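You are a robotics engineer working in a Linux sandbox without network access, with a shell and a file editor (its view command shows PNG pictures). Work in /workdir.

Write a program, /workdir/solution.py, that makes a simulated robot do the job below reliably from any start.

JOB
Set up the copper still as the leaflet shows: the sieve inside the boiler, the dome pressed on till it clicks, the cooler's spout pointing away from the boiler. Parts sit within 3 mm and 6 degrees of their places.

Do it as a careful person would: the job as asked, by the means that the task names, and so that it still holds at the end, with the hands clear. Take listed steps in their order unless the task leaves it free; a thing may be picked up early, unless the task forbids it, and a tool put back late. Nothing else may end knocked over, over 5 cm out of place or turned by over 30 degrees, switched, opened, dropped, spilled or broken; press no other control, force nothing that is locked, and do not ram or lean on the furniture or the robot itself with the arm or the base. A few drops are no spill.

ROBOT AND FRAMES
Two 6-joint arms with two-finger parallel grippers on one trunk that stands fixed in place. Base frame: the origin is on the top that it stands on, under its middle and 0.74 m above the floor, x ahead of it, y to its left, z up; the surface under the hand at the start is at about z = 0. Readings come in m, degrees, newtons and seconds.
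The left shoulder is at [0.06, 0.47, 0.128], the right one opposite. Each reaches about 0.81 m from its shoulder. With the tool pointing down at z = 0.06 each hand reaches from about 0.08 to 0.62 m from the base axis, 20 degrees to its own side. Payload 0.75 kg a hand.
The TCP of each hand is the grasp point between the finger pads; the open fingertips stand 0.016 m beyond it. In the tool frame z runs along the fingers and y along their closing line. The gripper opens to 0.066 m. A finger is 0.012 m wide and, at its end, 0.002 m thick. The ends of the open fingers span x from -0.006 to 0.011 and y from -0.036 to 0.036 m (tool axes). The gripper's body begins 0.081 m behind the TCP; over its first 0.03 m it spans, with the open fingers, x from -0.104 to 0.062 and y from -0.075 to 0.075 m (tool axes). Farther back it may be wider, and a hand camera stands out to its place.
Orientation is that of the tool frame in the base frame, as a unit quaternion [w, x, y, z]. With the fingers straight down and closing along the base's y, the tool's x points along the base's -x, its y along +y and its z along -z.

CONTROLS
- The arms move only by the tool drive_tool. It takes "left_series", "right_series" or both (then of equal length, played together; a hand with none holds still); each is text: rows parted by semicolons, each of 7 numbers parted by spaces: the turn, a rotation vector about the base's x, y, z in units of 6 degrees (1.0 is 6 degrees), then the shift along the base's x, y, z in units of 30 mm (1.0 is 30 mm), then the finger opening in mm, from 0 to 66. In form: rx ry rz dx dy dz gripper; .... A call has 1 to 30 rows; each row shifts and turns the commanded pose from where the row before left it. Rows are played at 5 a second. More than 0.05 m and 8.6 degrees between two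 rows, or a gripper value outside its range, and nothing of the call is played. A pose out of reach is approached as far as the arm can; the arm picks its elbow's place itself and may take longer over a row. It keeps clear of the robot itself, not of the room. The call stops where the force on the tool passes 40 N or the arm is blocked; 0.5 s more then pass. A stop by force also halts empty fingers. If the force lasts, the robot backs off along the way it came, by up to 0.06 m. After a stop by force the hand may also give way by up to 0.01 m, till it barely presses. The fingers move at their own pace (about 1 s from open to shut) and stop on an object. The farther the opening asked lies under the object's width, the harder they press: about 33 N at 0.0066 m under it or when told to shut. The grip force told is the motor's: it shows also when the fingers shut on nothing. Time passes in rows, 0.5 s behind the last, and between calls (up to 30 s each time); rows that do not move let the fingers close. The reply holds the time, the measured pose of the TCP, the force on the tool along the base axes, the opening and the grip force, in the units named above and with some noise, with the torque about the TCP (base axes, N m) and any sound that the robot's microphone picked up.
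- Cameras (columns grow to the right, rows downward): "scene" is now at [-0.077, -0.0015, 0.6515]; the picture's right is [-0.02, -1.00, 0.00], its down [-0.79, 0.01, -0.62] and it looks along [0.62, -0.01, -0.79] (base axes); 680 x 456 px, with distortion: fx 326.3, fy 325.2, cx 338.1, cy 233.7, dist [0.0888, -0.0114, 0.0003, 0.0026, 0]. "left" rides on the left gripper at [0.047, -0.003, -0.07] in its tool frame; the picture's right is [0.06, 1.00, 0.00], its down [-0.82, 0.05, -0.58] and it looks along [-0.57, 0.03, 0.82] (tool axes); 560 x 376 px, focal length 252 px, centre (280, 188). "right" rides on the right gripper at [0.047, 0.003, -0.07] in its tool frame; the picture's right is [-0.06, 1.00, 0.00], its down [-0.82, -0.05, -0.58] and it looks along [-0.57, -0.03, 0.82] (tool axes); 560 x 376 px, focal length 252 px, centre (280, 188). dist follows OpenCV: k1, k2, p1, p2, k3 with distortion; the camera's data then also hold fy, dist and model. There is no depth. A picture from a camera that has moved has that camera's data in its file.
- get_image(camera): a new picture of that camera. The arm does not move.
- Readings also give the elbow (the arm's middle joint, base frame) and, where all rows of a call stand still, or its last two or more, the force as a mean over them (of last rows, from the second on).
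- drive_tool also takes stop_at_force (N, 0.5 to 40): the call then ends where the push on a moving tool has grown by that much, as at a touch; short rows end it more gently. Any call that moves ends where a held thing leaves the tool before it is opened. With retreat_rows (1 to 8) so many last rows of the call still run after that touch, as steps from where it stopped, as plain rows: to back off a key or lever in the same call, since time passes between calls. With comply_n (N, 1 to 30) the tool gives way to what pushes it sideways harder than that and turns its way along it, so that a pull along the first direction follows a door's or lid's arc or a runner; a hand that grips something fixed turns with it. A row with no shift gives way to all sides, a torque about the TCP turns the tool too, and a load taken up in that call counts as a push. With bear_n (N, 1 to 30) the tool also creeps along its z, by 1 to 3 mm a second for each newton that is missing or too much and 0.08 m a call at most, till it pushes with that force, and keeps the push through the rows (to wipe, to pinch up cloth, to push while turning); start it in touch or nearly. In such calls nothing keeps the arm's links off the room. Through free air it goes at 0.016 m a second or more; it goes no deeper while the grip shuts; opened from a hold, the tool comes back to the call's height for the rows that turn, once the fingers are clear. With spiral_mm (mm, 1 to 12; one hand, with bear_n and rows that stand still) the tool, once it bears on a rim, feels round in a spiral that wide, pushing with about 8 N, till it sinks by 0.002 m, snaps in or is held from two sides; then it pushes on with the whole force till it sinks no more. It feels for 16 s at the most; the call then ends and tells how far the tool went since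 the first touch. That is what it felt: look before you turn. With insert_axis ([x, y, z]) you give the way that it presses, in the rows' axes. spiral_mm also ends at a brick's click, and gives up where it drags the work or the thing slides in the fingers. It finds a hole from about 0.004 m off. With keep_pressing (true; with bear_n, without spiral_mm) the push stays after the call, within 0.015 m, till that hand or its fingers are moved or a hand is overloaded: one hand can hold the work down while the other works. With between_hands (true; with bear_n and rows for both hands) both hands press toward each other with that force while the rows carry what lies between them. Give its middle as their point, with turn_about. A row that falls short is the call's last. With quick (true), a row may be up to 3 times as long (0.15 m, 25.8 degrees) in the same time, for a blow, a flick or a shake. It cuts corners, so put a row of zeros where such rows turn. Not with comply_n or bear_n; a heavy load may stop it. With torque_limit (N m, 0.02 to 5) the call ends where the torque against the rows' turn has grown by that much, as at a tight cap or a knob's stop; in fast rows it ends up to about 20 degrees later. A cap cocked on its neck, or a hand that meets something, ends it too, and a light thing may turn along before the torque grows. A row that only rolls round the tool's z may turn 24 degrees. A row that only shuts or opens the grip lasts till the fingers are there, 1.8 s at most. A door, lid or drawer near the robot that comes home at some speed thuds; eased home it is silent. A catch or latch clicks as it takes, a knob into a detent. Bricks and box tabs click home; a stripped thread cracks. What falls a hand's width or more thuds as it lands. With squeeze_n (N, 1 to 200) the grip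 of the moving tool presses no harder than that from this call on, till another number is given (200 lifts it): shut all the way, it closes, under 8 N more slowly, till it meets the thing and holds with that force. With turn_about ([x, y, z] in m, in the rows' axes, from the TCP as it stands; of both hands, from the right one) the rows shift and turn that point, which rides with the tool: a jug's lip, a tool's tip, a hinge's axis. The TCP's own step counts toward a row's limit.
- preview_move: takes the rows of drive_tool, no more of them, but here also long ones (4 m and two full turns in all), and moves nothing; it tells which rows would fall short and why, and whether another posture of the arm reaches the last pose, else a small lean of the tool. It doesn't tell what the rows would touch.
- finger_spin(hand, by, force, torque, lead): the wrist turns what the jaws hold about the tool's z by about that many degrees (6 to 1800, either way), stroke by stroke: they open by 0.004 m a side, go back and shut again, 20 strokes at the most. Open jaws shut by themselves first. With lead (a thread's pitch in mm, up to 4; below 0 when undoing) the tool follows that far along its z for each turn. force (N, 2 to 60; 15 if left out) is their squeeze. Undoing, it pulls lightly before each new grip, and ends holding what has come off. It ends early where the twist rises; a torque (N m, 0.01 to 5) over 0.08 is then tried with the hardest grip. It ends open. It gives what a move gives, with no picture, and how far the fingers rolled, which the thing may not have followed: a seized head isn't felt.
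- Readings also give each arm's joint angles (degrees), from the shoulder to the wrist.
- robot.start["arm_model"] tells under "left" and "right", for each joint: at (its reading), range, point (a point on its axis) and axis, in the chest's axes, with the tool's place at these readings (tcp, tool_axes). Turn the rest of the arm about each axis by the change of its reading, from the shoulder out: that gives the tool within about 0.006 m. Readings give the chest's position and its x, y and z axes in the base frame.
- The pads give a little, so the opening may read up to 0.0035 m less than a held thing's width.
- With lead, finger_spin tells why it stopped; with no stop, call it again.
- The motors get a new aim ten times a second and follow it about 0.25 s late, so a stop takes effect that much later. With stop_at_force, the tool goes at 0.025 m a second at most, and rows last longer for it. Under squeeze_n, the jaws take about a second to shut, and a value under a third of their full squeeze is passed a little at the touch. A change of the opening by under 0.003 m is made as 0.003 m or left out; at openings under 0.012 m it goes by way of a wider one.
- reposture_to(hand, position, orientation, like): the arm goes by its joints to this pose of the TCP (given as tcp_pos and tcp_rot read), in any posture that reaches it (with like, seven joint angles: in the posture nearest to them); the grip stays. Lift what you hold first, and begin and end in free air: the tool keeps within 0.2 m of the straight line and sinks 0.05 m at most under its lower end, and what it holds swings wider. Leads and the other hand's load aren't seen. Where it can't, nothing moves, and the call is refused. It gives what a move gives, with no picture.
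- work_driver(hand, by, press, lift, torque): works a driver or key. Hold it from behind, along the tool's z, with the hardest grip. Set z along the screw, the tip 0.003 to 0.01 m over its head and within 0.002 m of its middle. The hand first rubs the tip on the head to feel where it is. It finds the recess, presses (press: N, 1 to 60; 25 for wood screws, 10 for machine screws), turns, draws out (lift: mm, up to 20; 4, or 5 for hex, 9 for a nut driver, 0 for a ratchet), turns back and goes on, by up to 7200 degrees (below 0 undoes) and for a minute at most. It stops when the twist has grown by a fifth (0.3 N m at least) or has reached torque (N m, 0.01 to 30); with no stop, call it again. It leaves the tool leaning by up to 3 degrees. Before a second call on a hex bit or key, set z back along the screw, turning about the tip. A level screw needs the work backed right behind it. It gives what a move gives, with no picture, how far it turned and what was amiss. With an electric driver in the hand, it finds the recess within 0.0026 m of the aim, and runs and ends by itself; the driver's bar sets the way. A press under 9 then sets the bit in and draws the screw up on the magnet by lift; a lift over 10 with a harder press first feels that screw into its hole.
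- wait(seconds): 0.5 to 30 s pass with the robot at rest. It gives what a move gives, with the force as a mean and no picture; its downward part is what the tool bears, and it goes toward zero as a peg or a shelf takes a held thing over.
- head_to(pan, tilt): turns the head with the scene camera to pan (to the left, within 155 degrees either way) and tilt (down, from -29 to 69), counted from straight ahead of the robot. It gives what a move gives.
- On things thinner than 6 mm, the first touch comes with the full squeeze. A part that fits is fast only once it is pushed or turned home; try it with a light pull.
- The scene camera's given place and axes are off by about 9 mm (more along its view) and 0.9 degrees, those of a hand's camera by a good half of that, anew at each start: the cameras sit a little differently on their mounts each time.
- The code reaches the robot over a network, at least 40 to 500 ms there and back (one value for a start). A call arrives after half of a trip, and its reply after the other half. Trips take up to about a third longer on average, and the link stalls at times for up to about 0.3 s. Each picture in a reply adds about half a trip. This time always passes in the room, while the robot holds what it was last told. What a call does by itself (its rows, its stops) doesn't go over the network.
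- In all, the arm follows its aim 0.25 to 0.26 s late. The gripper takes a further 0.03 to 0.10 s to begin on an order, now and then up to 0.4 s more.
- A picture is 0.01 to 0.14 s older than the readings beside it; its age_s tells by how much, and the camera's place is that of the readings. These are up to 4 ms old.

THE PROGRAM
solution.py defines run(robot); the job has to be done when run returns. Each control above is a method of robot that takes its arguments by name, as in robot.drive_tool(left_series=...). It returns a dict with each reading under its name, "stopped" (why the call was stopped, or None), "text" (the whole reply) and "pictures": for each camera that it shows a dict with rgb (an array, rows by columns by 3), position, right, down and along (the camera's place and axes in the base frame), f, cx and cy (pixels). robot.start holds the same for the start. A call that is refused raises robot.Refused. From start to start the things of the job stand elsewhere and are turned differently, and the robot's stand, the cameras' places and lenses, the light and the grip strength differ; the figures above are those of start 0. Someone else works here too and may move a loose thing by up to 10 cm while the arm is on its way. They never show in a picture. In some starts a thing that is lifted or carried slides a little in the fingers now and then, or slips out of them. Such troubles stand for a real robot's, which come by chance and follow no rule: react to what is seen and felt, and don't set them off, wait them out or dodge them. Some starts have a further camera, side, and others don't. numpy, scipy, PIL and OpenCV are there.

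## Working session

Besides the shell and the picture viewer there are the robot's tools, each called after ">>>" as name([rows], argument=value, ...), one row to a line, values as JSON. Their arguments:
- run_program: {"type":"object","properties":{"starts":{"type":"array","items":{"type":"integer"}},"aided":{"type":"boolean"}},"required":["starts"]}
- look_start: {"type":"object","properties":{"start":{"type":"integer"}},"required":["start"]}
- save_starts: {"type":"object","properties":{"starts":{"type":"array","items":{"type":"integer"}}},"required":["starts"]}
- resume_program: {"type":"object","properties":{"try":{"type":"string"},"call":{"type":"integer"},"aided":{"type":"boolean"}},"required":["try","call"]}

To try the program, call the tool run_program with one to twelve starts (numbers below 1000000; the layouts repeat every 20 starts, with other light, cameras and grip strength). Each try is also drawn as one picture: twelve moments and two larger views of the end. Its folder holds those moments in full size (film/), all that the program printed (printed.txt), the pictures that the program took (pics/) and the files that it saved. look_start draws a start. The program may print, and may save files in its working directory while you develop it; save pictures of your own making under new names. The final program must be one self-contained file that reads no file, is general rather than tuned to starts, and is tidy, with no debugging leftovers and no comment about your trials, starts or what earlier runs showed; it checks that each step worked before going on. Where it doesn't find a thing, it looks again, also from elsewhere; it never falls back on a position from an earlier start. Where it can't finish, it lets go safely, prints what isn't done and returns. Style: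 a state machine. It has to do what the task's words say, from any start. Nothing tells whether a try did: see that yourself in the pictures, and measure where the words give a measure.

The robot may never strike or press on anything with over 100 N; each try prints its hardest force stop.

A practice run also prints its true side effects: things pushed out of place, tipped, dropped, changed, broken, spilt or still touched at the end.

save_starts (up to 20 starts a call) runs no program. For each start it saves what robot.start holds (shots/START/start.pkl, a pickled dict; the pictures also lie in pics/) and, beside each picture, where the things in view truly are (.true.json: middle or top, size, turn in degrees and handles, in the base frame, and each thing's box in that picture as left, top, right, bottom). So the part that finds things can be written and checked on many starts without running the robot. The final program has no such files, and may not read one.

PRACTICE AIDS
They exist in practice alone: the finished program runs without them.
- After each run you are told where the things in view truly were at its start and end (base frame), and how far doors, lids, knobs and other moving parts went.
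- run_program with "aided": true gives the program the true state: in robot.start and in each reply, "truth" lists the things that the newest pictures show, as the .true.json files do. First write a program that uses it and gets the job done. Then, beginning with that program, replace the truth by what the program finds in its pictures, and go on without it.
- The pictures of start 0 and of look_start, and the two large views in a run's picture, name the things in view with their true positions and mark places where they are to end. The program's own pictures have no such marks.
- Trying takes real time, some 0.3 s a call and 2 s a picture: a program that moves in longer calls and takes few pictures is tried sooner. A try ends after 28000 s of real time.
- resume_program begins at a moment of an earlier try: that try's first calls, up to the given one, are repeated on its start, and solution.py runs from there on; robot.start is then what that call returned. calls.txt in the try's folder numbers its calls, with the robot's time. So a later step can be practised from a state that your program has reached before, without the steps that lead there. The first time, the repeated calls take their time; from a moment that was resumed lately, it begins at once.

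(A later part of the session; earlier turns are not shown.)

View /workdir/tmp/verify.png

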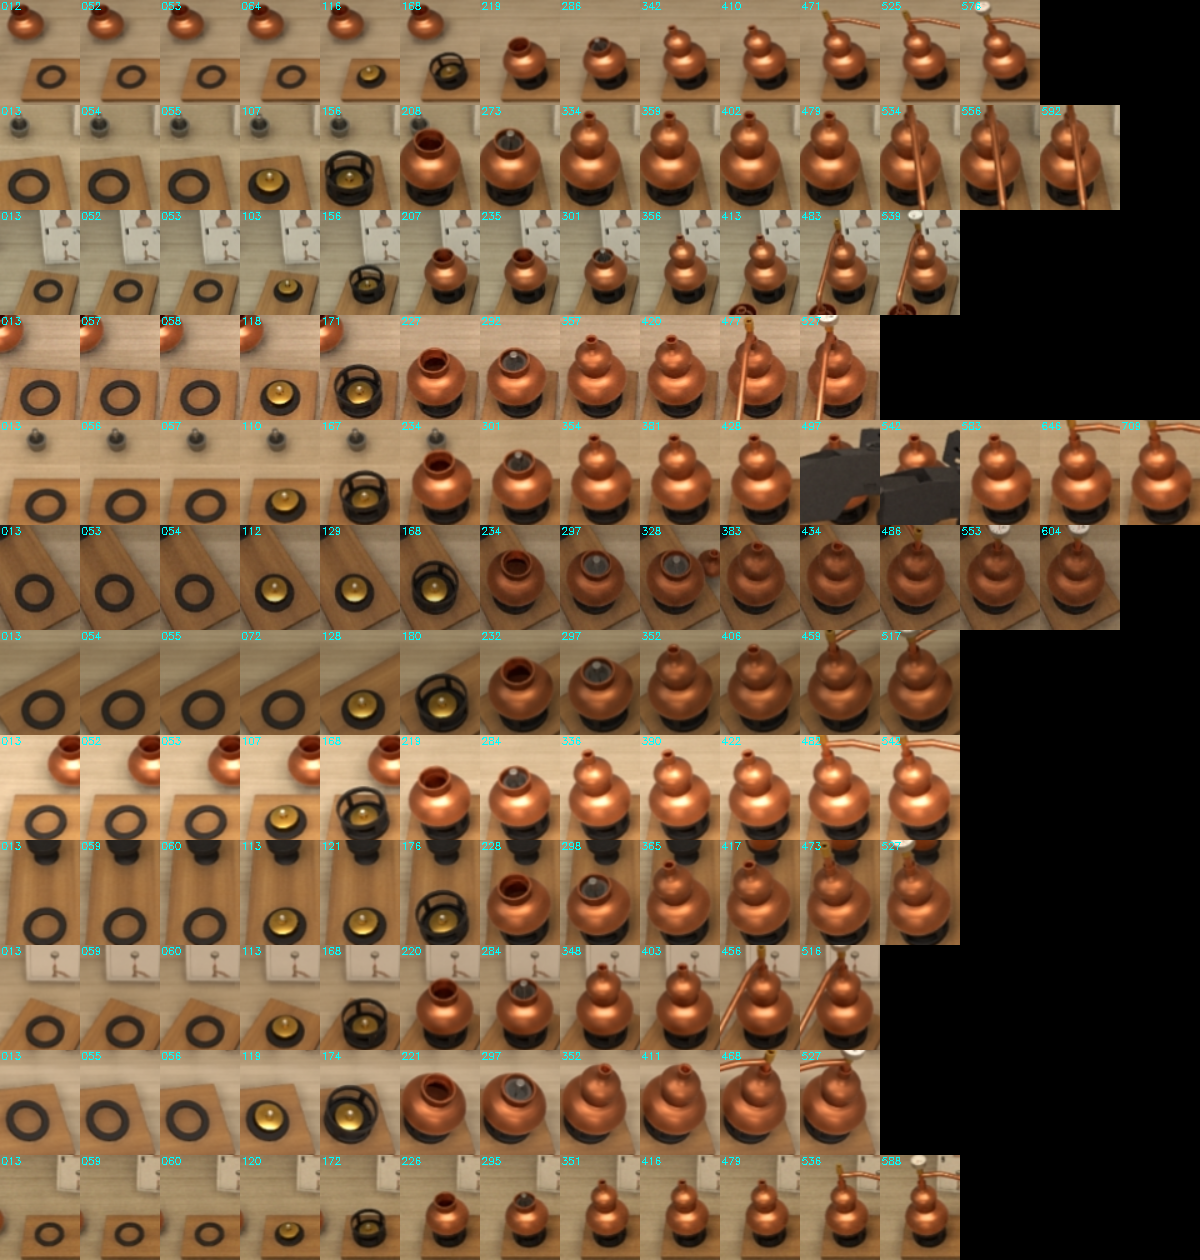

